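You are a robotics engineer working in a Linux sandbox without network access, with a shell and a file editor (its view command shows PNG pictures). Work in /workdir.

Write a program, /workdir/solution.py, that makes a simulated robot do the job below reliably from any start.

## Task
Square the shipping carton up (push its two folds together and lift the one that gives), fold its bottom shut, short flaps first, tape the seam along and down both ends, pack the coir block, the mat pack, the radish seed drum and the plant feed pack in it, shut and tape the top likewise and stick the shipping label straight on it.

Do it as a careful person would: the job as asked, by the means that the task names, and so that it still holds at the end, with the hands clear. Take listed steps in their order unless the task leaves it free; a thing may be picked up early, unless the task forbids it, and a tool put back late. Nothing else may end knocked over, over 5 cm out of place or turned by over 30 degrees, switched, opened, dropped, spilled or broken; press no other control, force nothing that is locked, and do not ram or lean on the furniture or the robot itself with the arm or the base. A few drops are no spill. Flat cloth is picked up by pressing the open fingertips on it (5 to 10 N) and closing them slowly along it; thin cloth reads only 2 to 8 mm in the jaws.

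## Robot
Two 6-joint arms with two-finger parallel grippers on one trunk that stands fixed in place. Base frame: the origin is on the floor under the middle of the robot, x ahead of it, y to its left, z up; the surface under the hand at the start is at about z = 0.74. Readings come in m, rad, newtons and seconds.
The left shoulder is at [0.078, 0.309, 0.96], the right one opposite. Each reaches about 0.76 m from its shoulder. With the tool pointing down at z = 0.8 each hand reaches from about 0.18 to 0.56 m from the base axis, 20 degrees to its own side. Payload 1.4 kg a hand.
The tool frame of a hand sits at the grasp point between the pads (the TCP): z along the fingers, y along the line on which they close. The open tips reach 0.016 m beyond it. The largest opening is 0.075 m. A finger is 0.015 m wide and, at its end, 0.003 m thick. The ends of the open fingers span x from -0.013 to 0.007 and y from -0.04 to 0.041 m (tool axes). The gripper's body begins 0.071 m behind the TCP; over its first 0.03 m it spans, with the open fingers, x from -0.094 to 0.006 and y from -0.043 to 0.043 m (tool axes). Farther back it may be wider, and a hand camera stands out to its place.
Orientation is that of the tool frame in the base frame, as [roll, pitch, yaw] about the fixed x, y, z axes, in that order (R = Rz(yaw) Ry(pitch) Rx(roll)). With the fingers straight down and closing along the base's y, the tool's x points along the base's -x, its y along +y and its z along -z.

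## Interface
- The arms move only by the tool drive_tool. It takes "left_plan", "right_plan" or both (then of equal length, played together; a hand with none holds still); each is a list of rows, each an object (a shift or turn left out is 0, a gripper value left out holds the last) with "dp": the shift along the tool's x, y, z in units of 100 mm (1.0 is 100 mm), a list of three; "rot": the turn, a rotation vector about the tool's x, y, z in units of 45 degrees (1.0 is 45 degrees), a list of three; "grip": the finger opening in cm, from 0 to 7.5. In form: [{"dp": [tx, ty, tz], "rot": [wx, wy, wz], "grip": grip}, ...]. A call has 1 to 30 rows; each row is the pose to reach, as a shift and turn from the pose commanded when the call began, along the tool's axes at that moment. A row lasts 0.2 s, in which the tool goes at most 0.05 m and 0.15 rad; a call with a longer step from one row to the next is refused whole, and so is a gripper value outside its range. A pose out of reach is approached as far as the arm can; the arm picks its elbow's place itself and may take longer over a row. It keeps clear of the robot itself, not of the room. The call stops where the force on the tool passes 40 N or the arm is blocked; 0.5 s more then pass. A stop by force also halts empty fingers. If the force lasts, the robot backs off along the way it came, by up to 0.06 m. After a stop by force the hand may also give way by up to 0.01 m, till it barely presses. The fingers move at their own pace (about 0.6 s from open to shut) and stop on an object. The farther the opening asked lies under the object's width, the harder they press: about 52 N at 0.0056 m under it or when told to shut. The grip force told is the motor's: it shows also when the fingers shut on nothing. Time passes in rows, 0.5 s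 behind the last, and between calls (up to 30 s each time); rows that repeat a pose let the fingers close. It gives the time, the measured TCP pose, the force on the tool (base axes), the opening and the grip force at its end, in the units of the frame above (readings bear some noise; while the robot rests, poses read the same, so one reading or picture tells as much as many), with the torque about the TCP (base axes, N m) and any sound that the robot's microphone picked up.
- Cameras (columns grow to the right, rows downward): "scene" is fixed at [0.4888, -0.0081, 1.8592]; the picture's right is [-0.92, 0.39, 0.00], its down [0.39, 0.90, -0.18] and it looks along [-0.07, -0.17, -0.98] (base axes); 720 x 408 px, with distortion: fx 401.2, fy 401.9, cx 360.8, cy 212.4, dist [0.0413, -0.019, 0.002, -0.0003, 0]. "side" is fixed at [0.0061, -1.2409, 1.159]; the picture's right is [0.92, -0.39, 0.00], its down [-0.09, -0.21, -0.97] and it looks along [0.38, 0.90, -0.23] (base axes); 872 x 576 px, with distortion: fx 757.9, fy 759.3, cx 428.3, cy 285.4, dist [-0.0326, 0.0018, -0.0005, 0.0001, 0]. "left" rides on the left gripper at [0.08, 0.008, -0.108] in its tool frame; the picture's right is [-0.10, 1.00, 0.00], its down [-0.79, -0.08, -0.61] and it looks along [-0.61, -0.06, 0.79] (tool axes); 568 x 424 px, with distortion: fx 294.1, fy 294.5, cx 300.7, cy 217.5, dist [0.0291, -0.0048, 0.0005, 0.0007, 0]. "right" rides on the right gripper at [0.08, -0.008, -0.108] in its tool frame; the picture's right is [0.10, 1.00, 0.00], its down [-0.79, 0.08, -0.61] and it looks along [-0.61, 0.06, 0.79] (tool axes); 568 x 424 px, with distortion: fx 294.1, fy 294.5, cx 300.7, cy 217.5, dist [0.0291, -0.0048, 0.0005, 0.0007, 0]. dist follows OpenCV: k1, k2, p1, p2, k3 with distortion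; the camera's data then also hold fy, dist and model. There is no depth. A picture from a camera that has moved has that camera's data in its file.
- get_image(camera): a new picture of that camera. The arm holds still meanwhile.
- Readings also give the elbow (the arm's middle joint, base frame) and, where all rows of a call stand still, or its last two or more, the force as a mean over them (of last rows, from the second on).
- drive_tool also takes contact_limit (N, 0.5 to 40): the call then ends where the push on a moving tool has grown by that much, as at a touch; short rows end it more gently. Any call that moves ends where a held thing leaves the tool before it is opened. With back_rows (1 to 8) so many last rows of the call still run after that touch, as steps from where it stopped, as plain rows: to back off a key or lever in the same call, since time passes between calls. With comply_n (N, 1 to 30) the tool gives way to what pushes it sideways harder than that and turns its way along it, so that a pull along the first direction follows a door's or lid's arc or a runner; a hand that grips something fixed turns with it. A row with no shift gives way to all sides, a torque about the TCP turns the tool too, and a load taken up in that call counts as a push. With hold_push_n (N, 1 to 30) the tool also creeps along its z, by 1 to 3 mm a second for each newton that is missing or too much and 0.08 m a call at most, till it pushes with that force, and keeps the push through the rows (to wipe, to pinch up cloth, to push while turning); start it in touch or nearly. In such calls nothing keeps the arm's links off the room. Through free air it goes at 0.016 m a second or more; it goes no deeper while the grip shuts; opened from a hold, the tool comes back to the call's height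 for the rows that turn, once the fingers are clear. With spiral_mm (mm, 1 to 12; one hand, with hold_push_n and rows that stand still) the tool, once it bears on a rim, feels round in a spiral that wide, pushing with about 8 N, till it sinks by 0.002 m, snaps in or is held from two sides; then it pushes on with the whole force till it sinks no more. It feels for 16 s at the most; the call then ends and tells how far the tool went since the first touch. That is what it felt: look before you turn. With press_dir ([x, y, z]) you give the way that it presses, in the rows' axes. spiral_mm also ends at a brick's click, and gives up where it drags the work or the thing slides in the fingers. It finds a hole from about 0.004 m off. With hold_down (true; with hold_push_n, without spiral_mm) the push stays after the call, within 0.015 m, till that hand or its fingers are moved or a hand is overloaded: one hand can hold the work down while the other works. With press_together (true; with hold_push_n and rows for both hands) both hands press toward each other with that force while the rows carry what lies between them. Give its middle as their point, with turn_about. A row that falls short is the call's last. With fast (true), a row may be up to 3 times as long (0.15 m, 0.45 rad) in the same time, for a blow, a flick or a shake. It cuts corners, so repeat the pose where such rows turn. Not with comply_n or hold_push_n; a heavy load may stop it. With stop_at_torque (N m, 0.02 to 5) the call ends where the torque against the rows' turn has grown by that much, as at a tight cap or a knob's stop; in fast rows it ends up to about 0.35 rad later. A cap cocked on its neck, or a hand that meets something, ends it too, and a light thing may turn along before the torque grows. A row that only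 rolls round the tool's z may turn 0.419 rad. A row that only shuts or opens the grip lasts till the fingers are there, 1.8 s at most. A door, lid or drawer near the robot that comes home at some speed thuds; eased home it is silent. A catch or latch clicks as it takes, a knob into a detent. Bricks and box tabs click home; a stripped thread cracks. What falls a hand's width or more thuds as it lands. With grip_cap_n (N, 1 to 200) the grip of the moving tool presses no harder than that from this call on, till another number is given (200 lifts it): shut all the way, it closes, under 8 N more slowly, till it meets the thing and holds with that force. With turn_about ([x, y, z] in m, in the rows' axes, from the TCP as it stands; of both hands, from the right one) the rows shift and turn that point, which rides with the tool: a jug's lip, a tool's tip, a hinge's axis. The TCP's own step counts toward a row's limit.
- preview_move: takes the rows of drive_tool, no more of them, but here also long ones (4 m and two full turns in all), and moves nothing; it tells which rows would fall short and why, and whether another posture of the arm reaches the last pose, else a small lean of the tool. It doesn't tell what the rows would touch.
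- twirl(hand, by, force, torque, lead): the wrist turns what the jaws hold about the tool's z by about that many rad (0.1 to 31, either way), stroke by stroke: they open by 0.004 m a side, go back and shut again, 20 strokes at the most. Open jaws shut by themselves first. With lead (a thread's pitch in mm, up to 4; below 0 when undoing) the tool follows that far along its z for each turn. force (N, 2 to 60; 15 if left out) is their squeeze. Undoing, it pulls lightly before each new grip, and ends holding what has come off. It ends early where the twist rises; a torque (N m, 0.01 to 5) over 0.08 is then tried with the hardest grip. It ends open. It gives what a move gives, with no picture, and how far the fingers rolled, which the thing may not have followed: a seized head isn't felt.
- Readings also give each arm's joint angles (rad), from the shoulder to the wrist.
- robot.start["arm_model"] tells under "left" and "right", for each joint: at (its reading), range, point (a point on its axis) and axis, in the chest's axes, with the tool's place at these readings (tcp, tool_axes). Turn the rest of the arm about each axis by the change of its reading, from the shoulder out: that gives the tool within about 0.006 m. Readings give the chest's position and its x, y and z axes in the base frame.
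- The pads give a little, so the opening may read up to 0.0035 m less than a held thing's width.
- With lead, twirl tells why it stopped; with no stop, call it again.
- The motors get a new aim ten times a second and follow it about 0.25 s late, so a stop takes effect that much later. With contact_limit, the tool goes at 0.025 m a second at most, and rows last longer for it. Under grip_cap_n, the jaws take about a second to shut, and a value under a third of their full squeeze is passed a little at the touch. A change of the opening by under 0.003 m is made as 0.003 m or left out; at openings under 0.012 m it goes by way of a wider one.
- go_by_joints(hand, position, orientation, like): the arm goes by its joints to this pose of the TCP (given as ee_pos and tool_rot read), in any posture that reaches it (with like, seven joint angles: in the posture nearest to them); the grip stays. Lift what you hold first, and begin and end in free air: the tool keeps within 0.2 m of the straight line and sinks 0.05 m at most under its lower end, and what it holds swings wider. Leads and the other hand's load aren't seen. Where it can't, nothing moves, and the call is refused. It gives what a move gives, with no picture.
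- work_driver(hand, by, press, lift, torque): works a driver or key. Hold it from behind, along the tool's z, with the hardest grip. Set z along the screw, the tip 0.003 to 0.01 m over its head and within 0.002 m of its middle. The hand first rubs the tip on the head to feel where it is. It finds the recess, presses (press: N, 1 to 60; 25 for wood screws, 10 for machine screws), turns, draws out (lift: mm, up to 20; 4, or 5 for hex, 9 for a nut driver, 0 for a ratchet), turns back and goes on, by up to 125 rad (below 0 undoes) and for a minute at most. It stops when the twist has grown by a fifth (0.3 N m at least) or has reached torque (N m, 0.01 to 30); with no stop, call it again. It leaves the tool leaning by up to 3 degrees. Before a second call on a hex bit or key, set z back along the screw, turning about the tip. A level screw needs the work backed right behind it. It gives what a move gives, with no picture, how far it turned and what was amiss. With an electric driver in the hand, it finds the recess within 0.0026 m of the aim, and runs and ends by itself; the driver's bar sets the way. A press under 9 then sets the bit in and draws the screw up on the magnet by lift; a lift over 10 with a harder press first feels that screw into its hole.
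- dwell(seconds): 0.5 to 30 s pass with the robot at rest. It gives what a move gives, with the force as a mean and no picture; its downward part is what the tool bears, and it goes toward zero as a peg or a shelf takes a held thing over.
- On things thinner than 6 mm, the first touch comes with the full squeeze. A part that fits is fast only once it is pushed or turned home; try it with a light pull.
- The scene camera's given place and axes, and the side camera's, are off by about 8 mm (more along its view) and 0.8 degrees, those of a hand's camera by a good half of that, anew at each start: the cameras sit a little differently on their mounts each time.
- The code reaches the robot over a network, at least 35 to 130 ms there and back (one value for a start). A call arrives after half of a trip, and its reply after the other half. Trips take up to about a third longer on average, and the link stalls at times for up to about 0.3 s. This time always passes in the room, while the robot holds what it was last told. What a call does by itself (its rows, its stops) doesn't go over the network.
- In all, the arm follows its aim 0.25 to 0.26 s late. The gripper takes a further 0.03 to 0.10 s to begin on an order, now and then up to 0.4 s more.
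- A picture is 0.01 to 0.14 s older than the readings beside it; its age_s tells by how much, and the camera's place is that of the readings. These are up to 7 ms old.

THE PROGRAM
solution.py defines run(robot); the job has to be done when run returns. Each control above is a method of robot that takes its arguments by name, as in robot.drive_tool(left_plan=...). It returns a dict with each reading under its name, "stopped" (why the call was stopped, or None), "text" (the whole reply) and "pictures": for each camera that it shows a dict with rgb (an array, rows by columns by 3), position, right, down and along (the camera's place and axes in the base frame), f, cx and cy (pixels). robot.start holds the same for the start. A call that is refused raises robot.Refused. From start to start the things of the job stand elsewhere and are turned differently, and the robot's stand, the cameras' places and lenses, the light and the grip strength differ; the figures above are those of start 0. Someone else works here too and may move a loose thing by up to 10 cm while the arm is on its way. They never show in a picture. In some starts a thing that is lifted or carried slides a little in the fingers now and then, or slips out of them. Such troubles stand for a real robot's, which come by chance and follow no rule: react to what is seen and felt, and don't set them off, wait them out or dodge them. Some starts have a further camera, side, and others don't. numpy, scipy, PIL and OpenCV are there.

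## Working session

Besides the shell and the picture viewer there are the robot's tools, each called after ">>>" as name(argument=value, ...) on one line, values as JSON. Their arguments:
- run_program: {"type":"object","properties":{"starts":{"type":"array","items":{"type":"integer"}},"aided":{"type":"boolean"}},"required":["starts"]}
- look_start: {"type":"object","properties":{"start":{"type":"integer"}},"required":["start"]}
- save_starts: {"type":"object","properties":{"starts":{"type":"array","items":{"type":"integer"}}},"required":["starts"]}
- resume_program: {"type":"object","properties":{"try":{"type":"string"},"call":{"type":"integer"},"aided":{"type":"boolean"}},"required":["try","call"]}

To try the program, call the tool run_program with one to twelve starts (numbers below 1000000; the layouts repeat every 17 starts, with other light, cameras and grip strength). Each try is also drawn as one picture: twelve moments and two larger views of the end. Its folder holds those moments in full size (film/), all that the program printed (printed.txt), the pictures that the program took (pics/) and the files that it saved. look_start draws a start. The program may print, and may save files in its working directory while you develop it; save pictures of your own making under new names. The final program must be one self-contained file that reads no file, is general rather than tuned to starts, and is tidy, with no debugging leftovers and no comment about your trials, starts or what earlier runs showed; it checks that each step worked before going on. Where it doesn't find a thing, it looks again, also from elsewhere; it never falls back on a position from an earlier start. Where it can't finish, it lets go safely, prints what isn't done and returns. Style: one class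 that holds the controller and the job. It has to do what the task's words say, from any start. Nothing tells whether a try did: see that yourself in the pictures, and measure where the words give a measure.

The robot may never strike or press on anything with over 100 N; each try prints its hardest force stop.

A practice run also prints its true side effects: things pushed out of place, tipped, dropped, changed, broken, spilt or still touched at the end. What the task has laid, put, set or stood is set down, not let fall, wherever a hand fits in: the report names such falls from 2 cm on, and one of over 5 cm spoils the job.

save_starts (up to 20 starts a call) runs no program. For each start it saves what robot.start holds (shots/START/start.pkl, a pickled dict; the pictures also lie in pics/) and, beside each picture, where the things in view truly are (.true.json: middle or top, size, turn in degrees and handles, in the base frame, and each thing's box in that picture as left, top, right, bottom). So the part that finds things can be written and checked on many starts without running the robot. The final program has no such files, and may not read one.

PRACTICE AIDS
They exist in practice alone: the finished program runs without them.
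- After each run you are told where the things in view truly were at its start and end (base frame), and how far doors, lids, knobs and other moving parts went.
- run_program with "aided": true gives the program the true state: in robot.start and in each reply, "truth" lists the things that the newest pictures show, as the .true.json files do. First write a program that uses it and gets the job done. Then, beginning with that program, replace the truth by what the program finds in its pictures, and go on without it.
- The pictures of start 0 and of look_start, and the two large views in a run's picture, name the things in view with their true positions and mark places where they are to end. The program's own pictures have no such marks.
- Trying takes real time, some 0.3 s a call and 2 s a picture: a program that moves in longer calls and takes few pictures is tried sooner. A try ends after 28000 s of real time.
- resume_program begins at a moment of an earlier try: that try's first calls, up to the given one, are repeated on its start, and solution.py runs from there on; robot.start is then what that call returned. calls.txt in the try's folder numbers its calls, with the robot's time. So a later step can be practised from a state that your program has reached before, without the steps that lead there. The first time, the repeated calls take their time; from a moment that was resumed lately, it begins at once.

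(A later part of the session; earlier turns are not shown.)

>>> run_program(starts=[5,8,9,10,13,23,28,32,35], aided=true)

```text
start 5: the program ran to its end; ended at 1540 s after 913 calls; force stops 0; side effects: none; picture: runs/087_start5/film.png
truly, at the start (base frame, m): shipping carton middle [0.406, 0.003, 0.746], turned -92.0 degrees; coir block middle [0.597, 0.152, 0.76], turned 82.0 degrees; shipping carton inside top [0.361, 0.005, 0.822], turned -92.0 degrees; mat pack middle [0.628, 0.032, 0.758], turned -19.0 degrees; radish seed drum middle [0.606, -0.323, 0.766], turned 131.0 degrees; plant feed pack middle [0.614, -0.239, 0.765], turned -28.0 degrees; shipping label middle [0.417, 0.313, 0.819], turned -92.0 degrees; green tape gun middle [0.447, -0.461, 0.773], turned 2.0 degrees; shipping carton left bottom flap middle [0.322, 0.037, 0.752], turned to 0.0 degrees (shut 90.0, open 0.0); shipping carton front bottom flap middle [0.317, 0.007, 0.746], turned to 0.0 degrees (shut 90.0, open 0.0); shipping carton left wall middle [0.407, 0.033, 0.752], turned to 2.0 degrees (shut 90.0, open 0.0); label feeder middle [0.443, 0.312, 0.781], turned -92.0 degrees; shipping carton left top flap middle [0.492, 0.03, 0.752], turned to 0.0 degrees (shut 90.0, open 0.0); shipping carton back bottom flap middle [0.311, -0.143, 0.755], turned to 0.0 degrees (shut 90.0, open 0.0); shipping carton front top flap middle [0.494, 0.0, 0.746], turned to 0.0 degrees (shut 90.0, open 0.0); shipping carton back wall middle [0.4, -0.147, 0.755], turned to 178.0 degrees (shut 90.0, open 0.0)
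truly, at the end (base frame, m): shipping carton middle [0.394, -0.102, 0.796], turned 158.0 degrees; coir block middle [0.484, -0.059, 0.767], turned 70.0 degrees; shipping carton inside top [0.423, -0.031, 0.752], turned 158.0 degrees; radish seed drum middle [0.431, 0.003, 0.77], turned -129.0 degrees; shipping label middle [0.417, 0.313, 0.819], turned -92.0 degrees; label feeder middle [0.443, 0.312, 0.781], turned -92.0 degrees
truly, parts that move: shipping carton left bottom flap turns from 90 (shut) to 0 (open) degrees: 0 at the start, 0 to 145.4 on the way, 89.8 at the end; shipping carton front bottom flap turns from 90 (shut) to 0 (open) degrees: 0 at the start, -2.1 to 90.4 on the way, 90.1 at the end; shipping carton left wall turns from 90 (shut) to 0 (open) degrees: 2 at the start, 2 to 135 on the way, 88.7 at the end; shipping carton left top flap turns from 90 (shut) to 0 (open) degrees: 0 at the start, -0.5 to 141.1 on the way, 88.1 at the end; shipping carton back bottom flap turns from 90 (shut) to 0 (open) degrees: 0 at the start, -10.4 to 90.3 on the way, 90 at the end; shipping carton front top flap turns from 90 (shut) to 0 (open) degrees: 0 at the start, -5.3 to 90.3 on the way, 53.2 at the end; shipping carton back wall turns from 90 (shut) to 0 (open) degrees: 178 at the start, 45 to 178 on the way, 91.3 at the end; shipping carton right bottom flap turns from 90 (shut) to 0 (open) degrees: -0 at the start, -0 to 143.2 on the way, 89.8 at the end
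While laying the tape gun ready: the gun has moved.
While packing the mat pack: a move was cut short: stopped in row 7 (left hand): the held thing left the tool; the commanded pose is now the measured one.
While packing the plant feed pack: a move was cut short: stopped in row 6 (right hand): the held thing left the tool; the commanded pose is now the measured one.
While standing the carton top up at -24 degrees: the flap is not in the fingers.
While taping the top: a move was cut short: stopped in row 10 (right hand): the held thing left the tool; the commanded pose is now the measured one.
While laying the tape gun ready: no pose of the right hand reaches there.
While laying the tape gun ready: no pose of the right hand reaches there.
While laying the tape gun ready: no pose of the right hand reaches there.
While laying the tape gun ready: no pose of the right hand reaches there.
While laying the tape gun ready: no pose of the right hand reaches there.
Stopped, because laying the tape gun ready does not work. Not done: the top, the label.

start 8: the program ran to its end; ended at 1324 s after 742 calls; force stops 0; side effects: none; picture: runs/087_start8/film.png
truly, at the start (base frame, m): shipping carton middle [0.269, 0.214, 0.75], turned -21.0 degrees; coir block middle [0.431, 0.532, 0.765], turned -144.0 degrees; shipping carton inside top [0.253, 0.173, 0.827], turned -21.0 degrees; mat pack middle [0.404, 0.379, 0.763], turned -22.0 degrees; radish seed drum middle [0.364, -0.094, 0.771], turned -155.0 degrees; plant feed pack middle [0.538, 0.053, 0.77], turned -157.0 degrees; shipping label middle [0.134, 0.546, 0.824], turned -23.0 degrees; shipping carton front bottom flap middle [0.237, 0.131, 0.75], turned to 0.0 degrees (shut 90.0,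 open 0.0); shipping carton back bottom flap middle [0.377, 0.078, 0.76], turned to 0.0 degrees (shut 90.0, open 0.0); shipping carton left bottom flap middle [0.21, 0.146, 0.757], turned to 0.0 degrees (shut 90.0, open 0.0); shipping carton left top flap middle [0.271, 0.304, 0.757], turned to 0.0 degrees (shut 90.0, open 0.0); shipping carton right bottom flap middle [0.407, 0.071, 0.753], turned to -0.0 degrees (shut 90.0, open 0.0); shipping carton front top flap middle [0.301, 0.297, 0.75], turned to 0.0 degrees (shut 90.0, open 0.0); shipping carton left wall middle [0.241, 0.225, 0.757], turned to 2.0 degrees (shut 90.0, open 0.0); shipping carton back wall middle [0.409, 0.161, 0.76], turned to 178.0 degrees (shut 90.0, open 0.0); shipping carton right wall middle [0.437, 0.15, 0.753], turned to 2.0 degrees (shut 90.0, open 0.0)
truly, at the end (base frame, m): shipping carton middle [0.362, 0.063, 0.801], turned 90.0 degrees; coir block middle [0.409, 0.0, 0.772], turned 179.0 degrees; shipping carton inside top [0.439, 0.063, 0.756], turned 90.0 degrees; mat pack middle [0.413, 0.133, 0.77], turned 0.0 degrees; radish seed drum middle [0.245, 0.673, 0.771], turned -125.0 degrees; plant feed pack middle [0.292, 0.543, 0.77], turned -134.0 degrees; shipping label middle [0.134, 0.546, 0.824], turned -23.0 degrees; label feeder middle [0.145, 0.569, 0.786], turned -23.0 degrees
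truly, parts that move: shipping carton front bottom flap turns from 90 (shut) to 0 (open) degrees: 0 at the start, -2.3 to 90.5 on the way, 90.3 at the end; shipping carton back bottom flap turns from 90 (shut) to 0 (open) degrees: 0 at the start, -7.5 to 90.5 on the way, 90.3 at the end; shipping carton left bottom flap turns from 90 (shut) to 0 (open) degrees: 0 at the start, 0 to 145.3 on the way, 90 at the end; shipping carton left top flap turns from 90 (shut) to 0 (open) degrees: 0 at the start, 0 to 0.5 on the way, 0.5 at the end; shipping carton right bottom flap turns from 90 (shut) to 0 (open) degrees: -0 at the start, -0.1 to 141.9 on the way, 90 at the end; shipping carton front top flap turns from 90 (shut) to 0 (open) degrees: 0 at the start, -2.1 to 1.7 on the way, -1.5 at the end; shipping carton left wall turns from 90 (shut) to 0 (open) degrees: 2 at the start, 2 to 135 on the way, 89.8 at the end; shipping carton back wall turns from 90 (shut) to 0 (open) degrees: 178 at the start, 45 to 178 on the way, 90.2 at the end
While moving the plant feed pack aside: a move was cut short: stopped in row 6 (left hand): the held thing left the tool; the commanded pose is now the measured one.
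While taping the bottom: the gun has moved.
While packing the radish seed drum: the radish seed drum has moved.
While packing the radish seed drum: the radish seed drum has moved.
While packing the radish seed drum: the radish seed drum has moved.
While packing the radish seed drum: the radish seed drum has moved.
While packing the radish seed drum: the radish seed drum has moved.
While packing the radish seed drum: the radish seed drum has moved.
While packing the radish seed drum: the radish seed drum has moved.
Stopped, because packing the radish seed drum does not work. Not done: packing the radish seed drum, packing the plant feed pack, the top, the label.

start 9: the program ran to its end; ended at 637 s after 265 calls; force stops 0; side effects: none; picture: runs/087_start9/film.png
truly, at the start (base frame, m): shipping carton middle [0.466, 0.202, 0.748], turned 38.0 degrees; coir block middle [0.593, 0.511, 0.762], turned 117.0 degrees; shipping carton inside top [0.493, 0.166, 0.825], turned 38.0 degrees; mat pack middle [0.355, 0.364, 0.76], turned 120.0 degrees; radish seed drum middle [0.515, -0.126, 0.768], turned -91.0 degrees; plant feed pack middle [0.504, -0.009, 0.767], turned 162.0 degrees; shipping label middle [0.386, 0.53, 0.822], turned -81.0 degrees; shipping carton left top flap middle [0.39, 0.251, 0.755], turned to 0.0 degrees (shut 90.0, open 0.0); shipping carton front top flap middle [0.412, 0.272, 0.748], turned to 0.0 degrees (shut 90.0, open 0.0); shipping carton left wall middle [0.442, 0.183, 0.755], turned to 2.0 degrees (shut 90.0, open 0.0); shipping carton back top flap middle [0.531, 0.363, 0.757], turned to 0.0 degrees (shut 90.0, open 0.0); shipping carton left bottom flap middle [0.494, 0.116, 0.755], turned to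 0.0 degrees (shut 90.0, open 0.0); label feeder middle [0.412, 0.534, 0.784], turned -81.0 degrees; shipping carton front bottom flap middle [0.52, 0.131, 0.748], turned to 0.0 degrees (shut 90.0, open 0.0); shipping carton right top flap middle [0.557, 0.379, 0.751], turned to -0.0 degrees (shut 90.0, open 0.0); shipping carton back wall middle [0.585, 0.293, 0.757], turned to 178.0 degrees (shut 90.0, open 0.0)
truly, at the end (base frame, m): shipping carton middle [0.407, 0.129, 0.748], turned 80.0 degrees; coir block middle [0.593, 0.511, 0.762], turned 117.0 degrees; shipping carton inside top [0.451, 0.121, 0.825], turned 80.0 degrees; mat pack middle [0.301, 0.619, 0.76], turned -97.0 degrees; radish seed drum middle [0.471, -0.347, 0.768], turned 134.0 degrees; plant feed pack middle [0.245, 0.588, 0.767], turned -124.0 degrees; shipping label middle [0.386, 0.53, 0.822], turned -81.0 degrees; label feeder middle [0.412, 0.534, 0.784], turned -81.0 degrees; shipping carton back top flap middle [0.341, 0.271, 0.827], turned to 0.5 degrees (shut 90.0, open 0.0); shipping carton right top flap middle [0.352, 0.311, 0.786], turned to -0.1 degrees (shut 90.0, open 0.0)
truly, parts that move: shipping carton left top flap turns from 90 (shut) to 0 (open) degrees: 0 at the start, 0 to 0 on the way, 0 at the end; shipping carton front top flap turns from 90 (shut) to 0 (open) degrees: 0 at the start, 0 to 0 on the way, 0 at the end; shipping carton left wall turns from 90 (shut) to 0 (open) degrees: 2 at the start, 2 to 109.2 on the way, 30.2 at the end; shipping carton back top flap turns from 90 (shut) to 0 (open) degrees: 0 at the start, 0 to 0.6 on the way, 0.5 at the end; shipping carton left bottom flap turns from 90 (shut) to 0 (open) degrees: 0 at the start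, 0 to 0.4 on the way, 0.3 at the end; shipping carton front bottom flap turns from 90 (shut) to 0 (open) degrees: 0 at the start, 0 to 0 on the way, 0 at the end; shipping carton right top flap turns from 90 (shut) to 0 (open) degrees: -0 at the start, -0.1 to -0 on the way, -0.1 at the end; shipping carton back wall turns from 90 (shut) to 0 (open) degrees: 178 at the start, 70.8 to 178 on the way, 149.8 at the end
Stopped, because no pose of the right hand reaches there. Not done: the bottom, packing the coir block, packing the mat pack, packing the radish seed drum, packing the plant feed pack, the top, the label.

start 10: the program ran to its end; ended at 1752 s after 974 calls; force stops 0; side effects: none; picture: runs/087_start10/film.png
truly, at the start (base frame, m): shipping carton middle [0.454, 0.058, 0.748], turned -65.0 degrees; coir block middle [0.481, 0.422, 0.762], turned -159.0 degrees; shipping carton inside top [0.414, 0.039, 0.825], turned -65.0 degrees; mat pack middle [0.27, 0.23, 0.76], turned -87.0 degrees; radish seed drum middle [0.658, 0.109, 0.768], turned 174.0 degrees; plant feed pack middle [0.705, -0.201, 0.767], turned -135.0 degrees; shipping label middle [0.261, 0.397, 0.821], turned -84.0 degrees; shipping carton left bottom flap middle [0.364, 0.049, 0.755], turned to 0.0 degrees (shut 90.0, open 0.0); shipping carton left wall middle [0.441, 0.085, 0.755], turned to 2.0 degrees (shut 90.0, open 0.0); label feeder middle [0.287, 0.399, 0.784], turned -84.0 degrees; shipping carton front bottom flap middle [0.373, 0.02, 0.748], turned to 0.0 degrees (shut 90.0, open 0.0); shipping carton left top flap middle [0.518, 0.121, 0.755], turned to 0.0 degrees (shut 90.0, open 0.0); green tape gun middle [0.56, -0.379, 0.775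], turned -4.0 degrees; shipping carton front top flap middle [0.535, 0.095, 0.748], turned to 0.0 degrees (shut 90.0, open 0.0); shipping carton right bottom flap middle [0.453, -0.141, 0.751], turned to -0.0 degrees (shut 90.0, open 0.0); shipping carton back bottom flap middle [0.437, -0.116, 0.757], turned to 0.0 degrees (shut 90.0, open 0.0)
truly, at the end (base frame, m): shipping carton middle [0.385, -0.105, 0.799], turned 156.0 degrees; shipping label middle [0.261, 0.397, 0.821], turned -84.0 degrees; label feeder middle [0.287, 0.399, 0.784], turned -84.0 degrees
truly, parts that move: shipping carton left bottom flap turns from 90 (shut) to 0 (open) degrees: 0 at the start, 0 to 144.5 on the way, 89.7 at the end; shipping carton left wall turns from 90 (shut) to 0 (open) degrees: 2 at the start, 2 to 135 on the way, 89.8 at the end; shipping carton front bottom flap turns from 90 (shut) to 0 (open) degrees: 0 at the start, -2 to 90.4 on the way, 90 at the end; shipping carton left top flap turns from 90 (shut) to 0 (open) degrees: 0 at the start, -1.8 to 140.8 on the way, 90.3 at the end; shipping carton front top flap turns from 90 (shut) to 0 (open) degrees: 0 at the start, -6.4 to 90.4 on the way, 90.3 at the end; shipping carton right bottom flap turns from 90 (shut) to 0 (open) degrees: -0 at the start, -0 to 142.9 on the way, 89.8 at the end; shipping carton back bottom flap turns from 90 (shut) to 0 (open) degrees: 0 at the start, -9.1 to 90.4 on the way, 90.1 at the end; shipping carton right wall turns from 90 (shut) to 0 (open) degrees: 2 at the start, 2 to 135 on the way, 89.8 at the end
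While moving the radish seed drum aside: the radish seed drum has moved.
While taping the bottom: the gun is not where it was.
While sticking the label on: a move was cut short: left hand out of reach, approached as far as the arm can.
While sticking the label on: a move was cut short: left hand out of reach, approached as far as the arm can.
While sticking the label on: a move was cut short: left hand out of reach, approached as far as the arm can.
While sticking the label on: a move was cut short: left hand out of reach, approached as far as the arm can.
While sticking the label on: a move was cut short: left hand out of reach, approached as far as the arm can.
While sticking the label on: a move was cut short: left hand out of reach, approached as far as the arm can.
While sticking the label on: a move was cut short: left hand out of reach, approached as far as the arm can.
Stopped, because sticking the label on does not work. Not done: the label.

start 13: the program ran to its end; ended at 1454 s after 774 calls; force stops 0; side effects: none; picture: runs/087_start13/film.png
truly, at the start (base frame, m): shipping carton middle [0.357, 0.069, 0.746], turned -65.0 degrees; coir block middle [0.573, 0.121, 0.76], turned 124.0 degrees; shipping carton inside top [0.317, 0.05, 0.823], turned -65.0 degrees; mat pack middle [0.624, 0.254, 0.758], turned -16.0 degrees; radish seed drum middle [0.411, -0.24, 0.766], turned 164.0 degrees; plant feed pack middle [0.562, -0.191, 0.765], turned -114.0 degrees; shipping label middle [0.405, 0.307, 0.82], turned -102.0 degrees; shipping carton back bottom flap middle [0.341, -0.104, 0.755], turned to 0.0 degrees (shut 90.0, open 0.0); shipping carton right bottom flap middle [0.358, -0.13, 0.749], turned to -0.0 degrees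 (shut 90.0, open 0.0); shipping carton left wall middle [0.344, 0.097, 0.753], turned to 2.0 degrees (shut 90.0, open 0.0); shipping carton left bottom flap middle [0.268, 0.06, 0.753], turned to 0.0 degrees (shut 90.0, open 0.0); shipping carton back wall middle [0.421, -0.066, 0.755], turned to 178.0 degrees (shut 90.0, open 0.0); shipping carton left top flap middle [0.421, 0.133, 0.753], turned to 0.0 degrees (shut 90.0, open 0.0); shipping carton right wall middle [0.434, -0.094, 0.749], turned to 2.0 degrees (shut 90.0, open 0.0); shipping carton front bottom flap middle [0.277, 0.031, 0.746], turned to 0.0 degrees (shut 90.0, open 0.0); shipping carton front top flap middle [0.437, 0.107, 0.746], turned to 0.0 degrees (shut 90.0, open 0.0)
truly, at the end (base frame, m): shipping carton middle [0.389, -0.102, 0.797], turned 157.0 degrees; shipping label middle [0.423, -0.008, 0.849], turned -112.0 degrees; green tape gun middle [0.366, -0.388, 0.773], turned -9.0 degrees
truly, parts that move: shipping carton back bottom flap turns from 90 (shut) to 0 (open) degrees: 0 at the start, -9 to 90.4 on the way, 90.1 at the end; shipping carton right bottom flap turns from 90 (shut) to 0 (open) degrees: -0 at the start, -0 to 145.5 on the way, 89.7 at the end; shipping carton left wall turns from 90 (shut) to 0 (open) degrees: 2 at the start, 2 to 135 on the way, 89.6 at the end; shipping carton left bottom flap turns from 90 (shut) to 0 (open) degrees: 0 at the start, 0 to 144.4 on the way, 89.7 at the end; shipping carton back wall turns from 90 (shut) to 0 (open) degrees: 178 at the start, 45 to 178 on the way, 90.4 at the end; shipping carton left top flap turns from 90 (shut) to 0 (open) degrees: 0 at the start, -0.1 to 140.8 on the way, 90.1 at the end; shipping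 carton right wall turns from 90 (shut) to 0 (open) degrees: 2 at the start, 2 to 135 on the way, 89.6 at the end; shipping carton front bottom flap turns from 90 (shut) to 0 (open) degrees: 0 at the start, -2 to 90.4 on the way, 90 at the end
The carton is packed, taped and labelled.

start 23: the program ran to its end; ended at 1160 s after 635 calls; force stops 0; side effects: none; picture: runs/087_start23/film.png
truly, at the start (base frame, m): shipping carton middle [0.375, 0.046, 0.74], turned -81.0 degrees; coir block middle [0.653, 0.251, 0.754], turned 71.0 degrees; shipping carton inside top [0.331, 0.04, 0.816], turned -81.0 degrees; mat pack middle [0.268, 0.26, 0.752], turned -22.0 degrees; radish seed drum middle [0.401, -0.241, 0.76], turned 66.0 degrees; plant feed pack middle [0.602, -0.089, 0.759], turned -65.0 degrees; shipping label middle [0.368, 0.32, 0.813], turned -81.0 degrees; shipping carton back bottom flap middle [0.31, -0.115, 0.749], turned to 0.0 degrees (shut 90.0, open 0.0); shipping carton right bottom flap middle [0.318, -0.145, 0.742], turned to -0.0 degrees (shut 90.0, open 0.0); label feeder middle [0.393, 0.324, 0.775], turned -81.0 degrees; shipping carton back wall middle [0.398, -0.102, 0.749], turned to 178.0 degrees (shut 90.0, open 0.0); shipping carton right wall middle [0.402, -0.132, 0.742], turned to 2.0 degrees (shut 90.0, open 0.0); shipping carton left wall middle [0.37, 0.076, 0.746], turned to 2.0 degrees (shut 90.0, open 0.0); shipping carton front bottom flap middle [0.287, 0.033, 0.74], turned to 0.0 degrees (shut 90.0, open 0.0); shipping carton back top flap middle [0.486, -0.088, 0.749], turned to 0.0 degrees (shut 90.0, open 0.0); shipping carton left bottom flap middle [0.286, 0.063, 0.746], turned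 to 0.0 degrees (shut 90.0, open 0.0)
truly, at the end (base frame, m): shipping carton middle [0.543, -0.257, 0.846], turned 50.0 degrees; coir block middle [0.397, 0.471, 0.754], turned 28.0 degrees; shipping carton inside top [0.627, -0.226, 0.848], turned 50.0 degrees; mat pack middle [0.268, 0.26, 0.752], turned -22.0 degrees; radish seed drum middle [0.367, -0.373, 0.76], turned 146.0 degrees; plant feed pack middle [0.587, -0.309, 0.759], turned -72.0 degrees; shipping label middle [0.368, 0.32, 0.813], turned -81.0 degrees; green tape gun middle [0.472, -0.45, 0.767], turned 41.0 degrees
truly, parts that move: shipping carton back bottom flap turns from 90 (shut) to 0 (open) degrees: 0 at the start, -9.9 to 90.4 on the way, 90.2 at the end; shipping carton right bottom flap turns from 90 (shut) to 0 (open) degrees: -0 at the start, -0 to 146 on the way, 89.9 at the end; shipping carton back wall turns from 90 (shut) to 0 (open) degrees: 178 at the start, 45 to 178 on the way, 91.7 at the end; shipping carton right wall turns from 90 (shut) to 0 (open) degrees: 2 at the start, 2 to 135 on the way, 88.3 at the end; shipping carton left wall turns from 90 (shut) to 0 (open) degrees: 2 at the start, 2 to 135 on the way, 88.3 at the end; shipping carton front bottom flap turns from 90 (shut) to 0 (open) degrees: 0 at the start, -4 to 90.3 on the way, 90.1 at the end; shipping carton back top flap turns from 90 (shut) to 0 (open) degrees: 0 at the start, 0 to 26.8 on the way, 10.1 at the end; shipping carton left bottom flap turns from 90 (shut) to 0 (open) degrees: 0 at the start, 0 to 144.7 on the way, 89.9 at the end
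While standing the carton top up at -90 degrees: the carton has moved.
While looking at the carton: the carton is not to be made out.
While standing the carton top up at -90 degrees: the carton has moved.
While standing the carton top up at -90 degrees: the carton has moved.
While standing the carton top up at -90 degrees: the carton has moved.
While standing the carton top up at -90 degrees: the carton has moved.
While standing the carton top up at -90 degrees: the carton has moved.
While standing the carton top up at -90 degrees: the carton has moved.
Stopped, because standing the carton top up at -90 degrees does not work. Not done: packing the coir block, packing the mat pack, packing the radish seed drum, packing the plant feed pack, the top, the label.

start 28: the program ran to its end; ended at 1496 s after 824 calls; force stops 0; side effects: none; picture: runs/087_start28/film.png
truly, at the start (base frame, m): shipping carton middle [0.398, -0.073, 0.751], turned -132.0 degrees; coir block middle [0.34, 0.179, 0.766], turned -96.0 degrees; shipping carton inside top [0.365, -0.043, 0.828], turned -132.0 degrees; mat pack middle [0.524, 0.149, 0.764], turned -40.0 degrees; radish seed drum middle [0.464, -0.282, 0.772], turned 154.0 degrees; plant feed pack middle [0.544, -0.352, 0.771], turned 170.0 degrees; shipping label middle [0.566, 0.276, 0.825], turned -76.0 degrees; shipping carton back wall middle [0.297, -0.184, 0.76], turned to 178.0 degrees (shut 90.0, open 0.0); shipping carton back bottom flap middle [0.231, -0.125, 0.76], turned to 0.0 degrees (shut 90.0, open 0.0); shipping carton right bottom flap middle [0.214, -0.149, 0.754], turned to -0.0 degrees (shut 90.0, open 0.0); shipping carton back top flap middle [0.363, -0.244, 0.76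], turned to 0.0 degrees (shut 90.0, open 0.0); shipping carton front bottom flap middle [0.332, -0.014, 0.751], turned to 0.0 degrees (shut 90.0, open 0.0); shipping carton left wall middle [0.418, -0.051, 0.758], turned to 2.0 degrees (shut 90.0, open 0.0); shipping carton left bottom flap middle [0.355, 0.006, 0.758], turned to 0.0 degrees (shut 90.0, open 0.0); shipping carton front top flap middle [0.463, -0.133, 0.751], turned to 0.0 degrees (shut 90.0, open 0.0); shipping carton left top flap middle [0.481, -0.108, 0.758], turned to 0.0 degrees (shut 90.0, open 0.0)
truly, at the end (base frame, m): shipping carton middle [0.408, -0.102, 0.802], turned 157.0 degrees; shipping label middle [0.44, -0.006, 0.854], turned -113.0 degrees; green tape gun middle [0.295, -0.506, 0.779], turned 15.0 degrees
truly, parts that move: shipping carton back wall turns from 90 (shut) to 0 (open) degrees: 178 at the start, 45 to 178 on the way, 90.9 at the end; shipping carton back bottom flap turns from 90 (shut) to 0 (open) degrees: 0 at the start, -8.2 to 90.3 on the way, 90 at the end; shipping carton right bottom flap turns from 90 (shut) to 0 (open) degrees: -0 at the start, -0 to 143.5 on the way, 89.7 at the end; shipping carton back top flap turns from 90 (shut) to 0 (open) degrees: 0 at the start, -1.4 to 90.4 on the way, 90.3 at the end; shipping carton front bottom flap turns from 90 (shut) to 0 (open) degrees: 0 at the start, -2.2 to 90.4 on the way, 90 at the end; shipping carton left wall turns from 90 (shut) to 0 (open) degrees: 2 at the start, 2 to 135 on the way, 89.1 at the end; shipping carton left bottom flap turns from 90 (shut) to 0 (open) degrees: 0 at the start, 0 to 144.3 on the way, 89.7 at the end; shipping carton front top flap turns from 90 (shut) to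 0 (open) degrees: 0 at the start, -5.6 to 90.4 on the way, 90.3 at the end
While moving the coir block aside: the coir block is not where it was.
The carton is packed, taped and labelled.

start 32: the program ran to its end; ended at 1003 s after 465 calls; force stops 0; side effects: none; picture: runs/087_start32/film.png
truly, at the start (base frame, m): shipping carton middle [0.364, -0.29, 0.744], turned -116.0 degrees; coir block middle [0.635, -0.324, 0.758], turned 75.0 degrees; shipping carton inside top [0.324, -0.271, 0.821], turned -116.0 degrees; mat pack middle [0.575, -0.217, 0.756], turned -19.0 degrees; radish seed drum middle [0.518, -0.475, 0.764], turned -95.0 degrees; plant feed pack middle [0.48, -0.552, 0.763], turned 2.0 degrees; shipping label middle [0.566, 0.113, 0.818], turned -150.0 degrees; green tape gun middle [0.325, -0.669, 0.771], turned -26.0 degrees; shipping carton left bottom flap middle [0.301, -0.226, 0.751], turned to 0.0 degrees (shut 90.0, open 0.0); shipping carton right wall middle [0.286, -0.452, 0.747], turned to 2.0 degrees (shut 90.0, open 0.0); shipping carton right bottom flap middle [0.209, -0.415, 0.747], turned to -0.0 degrees (shut 90.0, open 0.0); shipping carton right top flap middle [0.362, -0.489, 0.747], turned to -0.0 degrees (shut 90.0, open 0.0); shipping carton back wall middle [0.299, -0.425, 0.753], turned to 178.0 degrees (shut 90.0, open 0.0); shipping carton front bottom flap middle [0.284, -0.251, 0.744], turned to 0.0 degrees (shut 90.0, open 0.0); shipping carton back bottom flap middle [0.219, -0.386, 0.753], turned to 0.0 degrees (shut 90.0, open 0.0); shipping carton back top flap middle [0.379, -0.464, 0.753], turned to 0.0 degrees (shut 90.0, open 0.0)
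truly, at the end (base frame, m): shipping carton middle [0.442, -0.286, 0.744], turned -119.0 degrees; coir block middle [0.635, -0.324, 0.758], turned 75.0 degrees; mat pack middle [0.58, -0.404, 0.756], turned -17.0 degrees; plant feed pack middle [0.48, -0.552, 0.763], turned 2.0 degrees; shipping label middle [0.566, 0.113, 0.818], turned -150.0 degrees; shipping carton right bottom flap middle [0.306, -0.355, 0.818], turned to -1.3 degrees (shut 90.0, open 0.0); green tape gun middle [0.321, -0.687, 0.771], turned 10.0 degrees; shipping carton right wall middle [0.38, -0.396, 0.818], turned to 74.9 degrees (shut 90.0, open 0.0); shipping carton back bottom flap middle [0.346, -0.276, 0.892], turned to 1.5 degrees (shut 90.0, open 0.0); shipping carton back wall middle [0.423, -0.32, 0.893], turned to 105.1 degrees (shut 90.0, open 0.0); shipping carton right top flap middle [0.454, -0.437, 0.818], turned to 0.6 degrees (shut 90.0, open 0.0); shipping carton back top flap middle [0.5, -0.364, 0.893], turned to -0.3 degrees (shut 90.0, open 0.0)
truly, parts that move: shipping carton left bottom flap turns from 90 (shut) to 0 (open) degrees: 0 at the start, -1.3 to 0 on the way, -1.2 at the end; shipping carton right wall turns from 90 (shut) to 0 (open) degrees: 2 at the start, 2 to 135 on the way, 74.9 at the end; shipping carton right bottom flap turns from 90 (shut) to 0 (open) degrees: -0 at the start, -1.3 to 0.2 on the way, -1.3 at the end; shipping carton right top flap turns from 90 (shut) to 0 (open) degrees: -0 at the start, -0 to 0.6 on the way, 0.6 at the end; shipping carton back wall turns from 90 (shut) to 0 (open) degrees: 178 at the start, 45 to 178 on the way, 105.1 at the end; shipping carton front bottom flap turns from 90 (shut) to 0 (open) degrees: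 0 at the start, 0 to 1.3 on the way, 1.2 at the end; shipping carton back bottom flap turns from 90 (shut) to 0 (open) degrees: 0 at the start, -1.2 to 2.1 on the way, 1.5 at the end; shipping carton back top flap turns from 90 (shut) to 0 (open) degrees: 0 at the start, -0.5 to 0.1 on the way, -0.3 at the end
While standing the carton bottom up at -90 degrees: the flap is not in the fingers.
While standing the carton bottom up at -90 degrees: the flap is not in the fingers.
While standing the carton bottom up at -90 degrees: the flap is not in the fingers.
While standing the carton bottom up at -90 degrees: the flap is not in the fingers.
While standing the carton bottom up at -90 degrees: the flap is not in the fingers.
While standing the carton bottom up at -90 degrees: the flap is not in the fingers.
While standing the carton bottom up at -90 degrees: the flap is not in the fingers.
Stopped, because standing the carton bottom up at -90 degrees does not work. Not done: the bottom, packing the coir block, packing the mat pack, packing the radish seed drum, packing the plant feed pack, the top, the label.

start 35: the program ran to its end; ended at 160 s after 82 calls; force stops 0; side effects: none; picture: runs/087_start35/film.png
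truly, at the start (base frame, m): coir block middle [0.58, -0.402, 0.748], turned 23.0 degrees; shipping carton inside top [0.353, -0.265, 0.811], turned -121.0 degrees; mat pack middle [0.584, -0.169, 0.746], turned 162.0 degrees; radish seed drum middle [0.474, -0.582, 0.754], turned 156.0 degrees; plant feed pack middle [0.391, -0.636, 0.753], turned -105.0 degrees; shipping label middle [0.55, -0.022, 0.807], turned -121.0 degrees; shipping carton right bottom flap middle [0.226, -0.398, 0.737], turned to -0.0 degrees (shut 90.0, open 0.0); green tape gun middle [0.204, -0.714, 0.761], turned -27.0 degrees; shipping carton right wall middle [0.298, -0.442, 0.737], turned to 2.0 degrees (shut 90.0, open 0.0); shipping carton back bottom flap middle [0.238, -0.371, 0.743], turned to 0.0 degrees (shut 90.0, open 0.0); shipping carton back wall middle [0.314, -0.416, 0.743], turned to 178.0 degrees (shut 90.0, open 0.0); shipping carton right top flap middle [0.371, -0.486, 0.737], turned to -0.0 degrees (shut 90.0, open 0.0); shipping carton back top flap middle [0.39, -0.462, 0.743], turned to 0.0 degrees (shut 90.0, open 0.0); shipping carton front bottom flap middle [0.315, -0.242, 0.734], turned to 0.0 degrees (shut 90.0, open 0.0)
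truly, at the end (base frame, m): shipping carton middle [0.391, -0.288, 0.734], turned -121.0 degrees; coir block middle [0.58, -0.402, 0.748], turned 23.0 degrees; shipping carton inside top [0.353, -0.265, 0.811], turned -121.0 degrees; mat pack middle [0.584, -0.169, 0.746], turned 162.0 degrees; radish seed drum middle [0.474, -0.582, 0.754], turned 156.0 degrees; plant feed pack middle [0.391, -0.636, 0.753], turned -105.0 degrees; shipping label middle [0.55, -0.022, 0.807], turned -121.0 degrees; green tape gun middle [0.204, -0.714, 0.761], turned -27.0 degrees; shipping carton right bottom flap middle [0.226, -0.398, 0.737], turned to -0.0 degrees (shut 90.0, open 0.0); shipping carton right wall middle [0.298, -0.442, 0.737], turned to 2.0 degrees (shut 90.0, open 0.0); shipping carton back bottom flap middle [0.238, -0.371, 0.743], turned to 0.0 degrees (shut 90.0, open 0.0); shipping carton back wall middle [0.314, -0.416, 0.743], turned to 178.0 degrees (shut 90.0, open 0.0); shipping carton right top flap middle [0.371, -0.486, 0.737], turned to -0.0 degrees (shut 90.0, open 0.0); shipping carton back top flap middle [0.39, -0.462, 0.743], turned to 0.0 degrees (shut 90.0, open 0.0)
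truly, parts that move: shipping carton right bottom flap turns from 90 (shut) to 0 (open) degrees: -0 at the start, -0 to -0 on the way, -0 at the end; shipping carton right wall turns from 90 (shut) to 0 (open) degrees: 2 at the start, 2 to 2 on the way, 2 at the end; shipping carton back bottom flap turns from 90 (shut) to 0 (open) degrees: 0 at the start, 0 to 0 on the way, 0 at the end; shipping carton back wall turns from 90 (shut) to 0 (open) degrees: 178 at the start, 178 to 178 on the way, 178 at the end; shipping carton right top flap turns from 90 (shut) to 0 (open) degrees: -0 at the start, -0 to -0 on the way, -0 at the end; shipping carton back top flap turns from 90 (shut) to 0 (open) degrees: 0 at the start, 0 to 0 on the way, 0 at the end; shipping carton front bottom flap turns from 90 (shut) to 0 (open) degrees: 0 at the start, 0 to 0 on the way, 0 at the end; shipping carton left bottom flap turns from 90 (shut) to 0 (open) degrees: 0 at the start, 0 to 0 on the way, 0 at the end
```

```bash
cd /workdir; echo "--35"; ./S 087_start35 | tail -5; echo "--9"; ./S 087_start9 | tail -9; echo "--8"; ./Q 087_start8 ">> packing the radish" | head; grep "spot radi" runs/087_start8/log.txt | tail -6; echo "--10"; ./Q 087_start10 ">> sticking" | head -14
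```

```text
--35
   calibrated 0.868
   =80
EXC KeyError(('back', -1)) do_job:2117 plan_work:2015 cheapest:296 <lambda>:2015 rehearse:2188 rehearse:777 closing_steps:2000 hold_flaps:1555
real 580 cpu 158 clock 118.6
--9
   =223
   squaring [0.415, 0.205, 0.751] 79.038 0.0 1.417 0.083 0.011 0.141 {'g': 'l square_up:1343', 'a': 'r carry_carton:1411', 'r': 'r carry_carton:1405'}
>> squaring the carton
   confirm 0.91/327 at 416,206,750 y79 w1 0,0,0,0 0,0,0,0 err -1,0,-3 max 4
   guesses [0.29, 0.41, 0.19, 0.42, 0.9, 0.9, 0.9]
   carton 0.90/364 at 415,192,787 y80 w29 0,0,2,-1 -1,0,3,-1 err -3,0,-1 max 4
   =263
EXC no pose of the right hand reaches there work_on:2147 next_step:2059 plan_squaring:2031 cheapest:302 cheapest:296 <lambda>:2031 rehearse:2188 rehearse:777 squaring_ste
real 1139 cpu 290 clock 636.7
--8
>> packing the radish seed drum
   slot [27.0,4.0,.0,.0,.0,.013]
   slot [27.0,-4.0,1.0,12.0,.0,.03]
   pack left 1.584 [1.6,.007,.23,.037]
594 R 317,-395,1028 e-1,2,0 r0 F5,0,4 g0
595 L 244,645,856 e-1,1,-2 r0 F-5,-9,-1 g73
   confirm radi .42/1.0 NO err 44,12,3 -0
TROUBLE the radish seed drum has moved pack:1896 pick:1781 confirm:1270
599 L 245,649,856 e1,3,-1 r1 F-1,-3,1 g73 R 318,-394,1029 e0,2,0 r0 F3,-2,4 g0
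600 L 245,649,856 e1,3,-1 r1 F-1,-3,1 g73
   spot radi 0.89/0.9 err -1,-1,3 0
   spot radi 0.69/0.9 NO err -90,-115,3 0
   spot radi 0.76/0.9 err 28,24,3 -0
   spot radi 0.91/1.0 err 2,1,3 0
   spot radi 0.67/1.0 NO err -86,-100,3 -0
   spot radi 0.76/0.9 err 27,23,3 0
--10
>> sticking the label on
   label left 1.45 21.456 .225 -.007 .037 .065 {'r': 'r lay_label:1971','g': 'l lay_label:1948','a': 'l set_grip:764'}
833 R 131,-564,1026 e0,2,2 r0 F2,-4,3 g0
NEAR lay_label:1948 {'l:body': -2}
834 L 226,396,867 e0,0,0 r0 F1,0,2 g56
    ! left hand out of reach,approached as far as the arm can : row 12 (row 12: the arm would meet the robot's body; short by .003 m and .017 rad)
TROUBLE a move was cut short: left hand out of reach,approached as far as the arm can stick_label:1941 lay_label:1948 travel:933 move:684 play:2202 play:708 send:2198 sen
835 L 226,396,868 e0,0,1 r0 F0,-1,2 g56 R 130,-563,1027 e-1,1,1 r0 F2,-3,2 g0
836 L 226,396,868 e0,0,1 r0 F0,0,2 g56
837 L 226,391,908 e0,-5,1 r2 F-1,0,-4 g56
839 L 225,390,907 e0,-2,-1 r1 F1,-1,2 g56 R 128,-560,1029 e-1,2,1 r0 F3,-4,4 g0
840 R 128,-560,1028 e-1,3,1 r0 F3,-4,4 g15
841 R 130,-563,1063 e0,0,-4 r1 F0,4,-6 g15
843 R 319,-392,1029 e-1,1,4 r1 F3,-3,4 g15
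```

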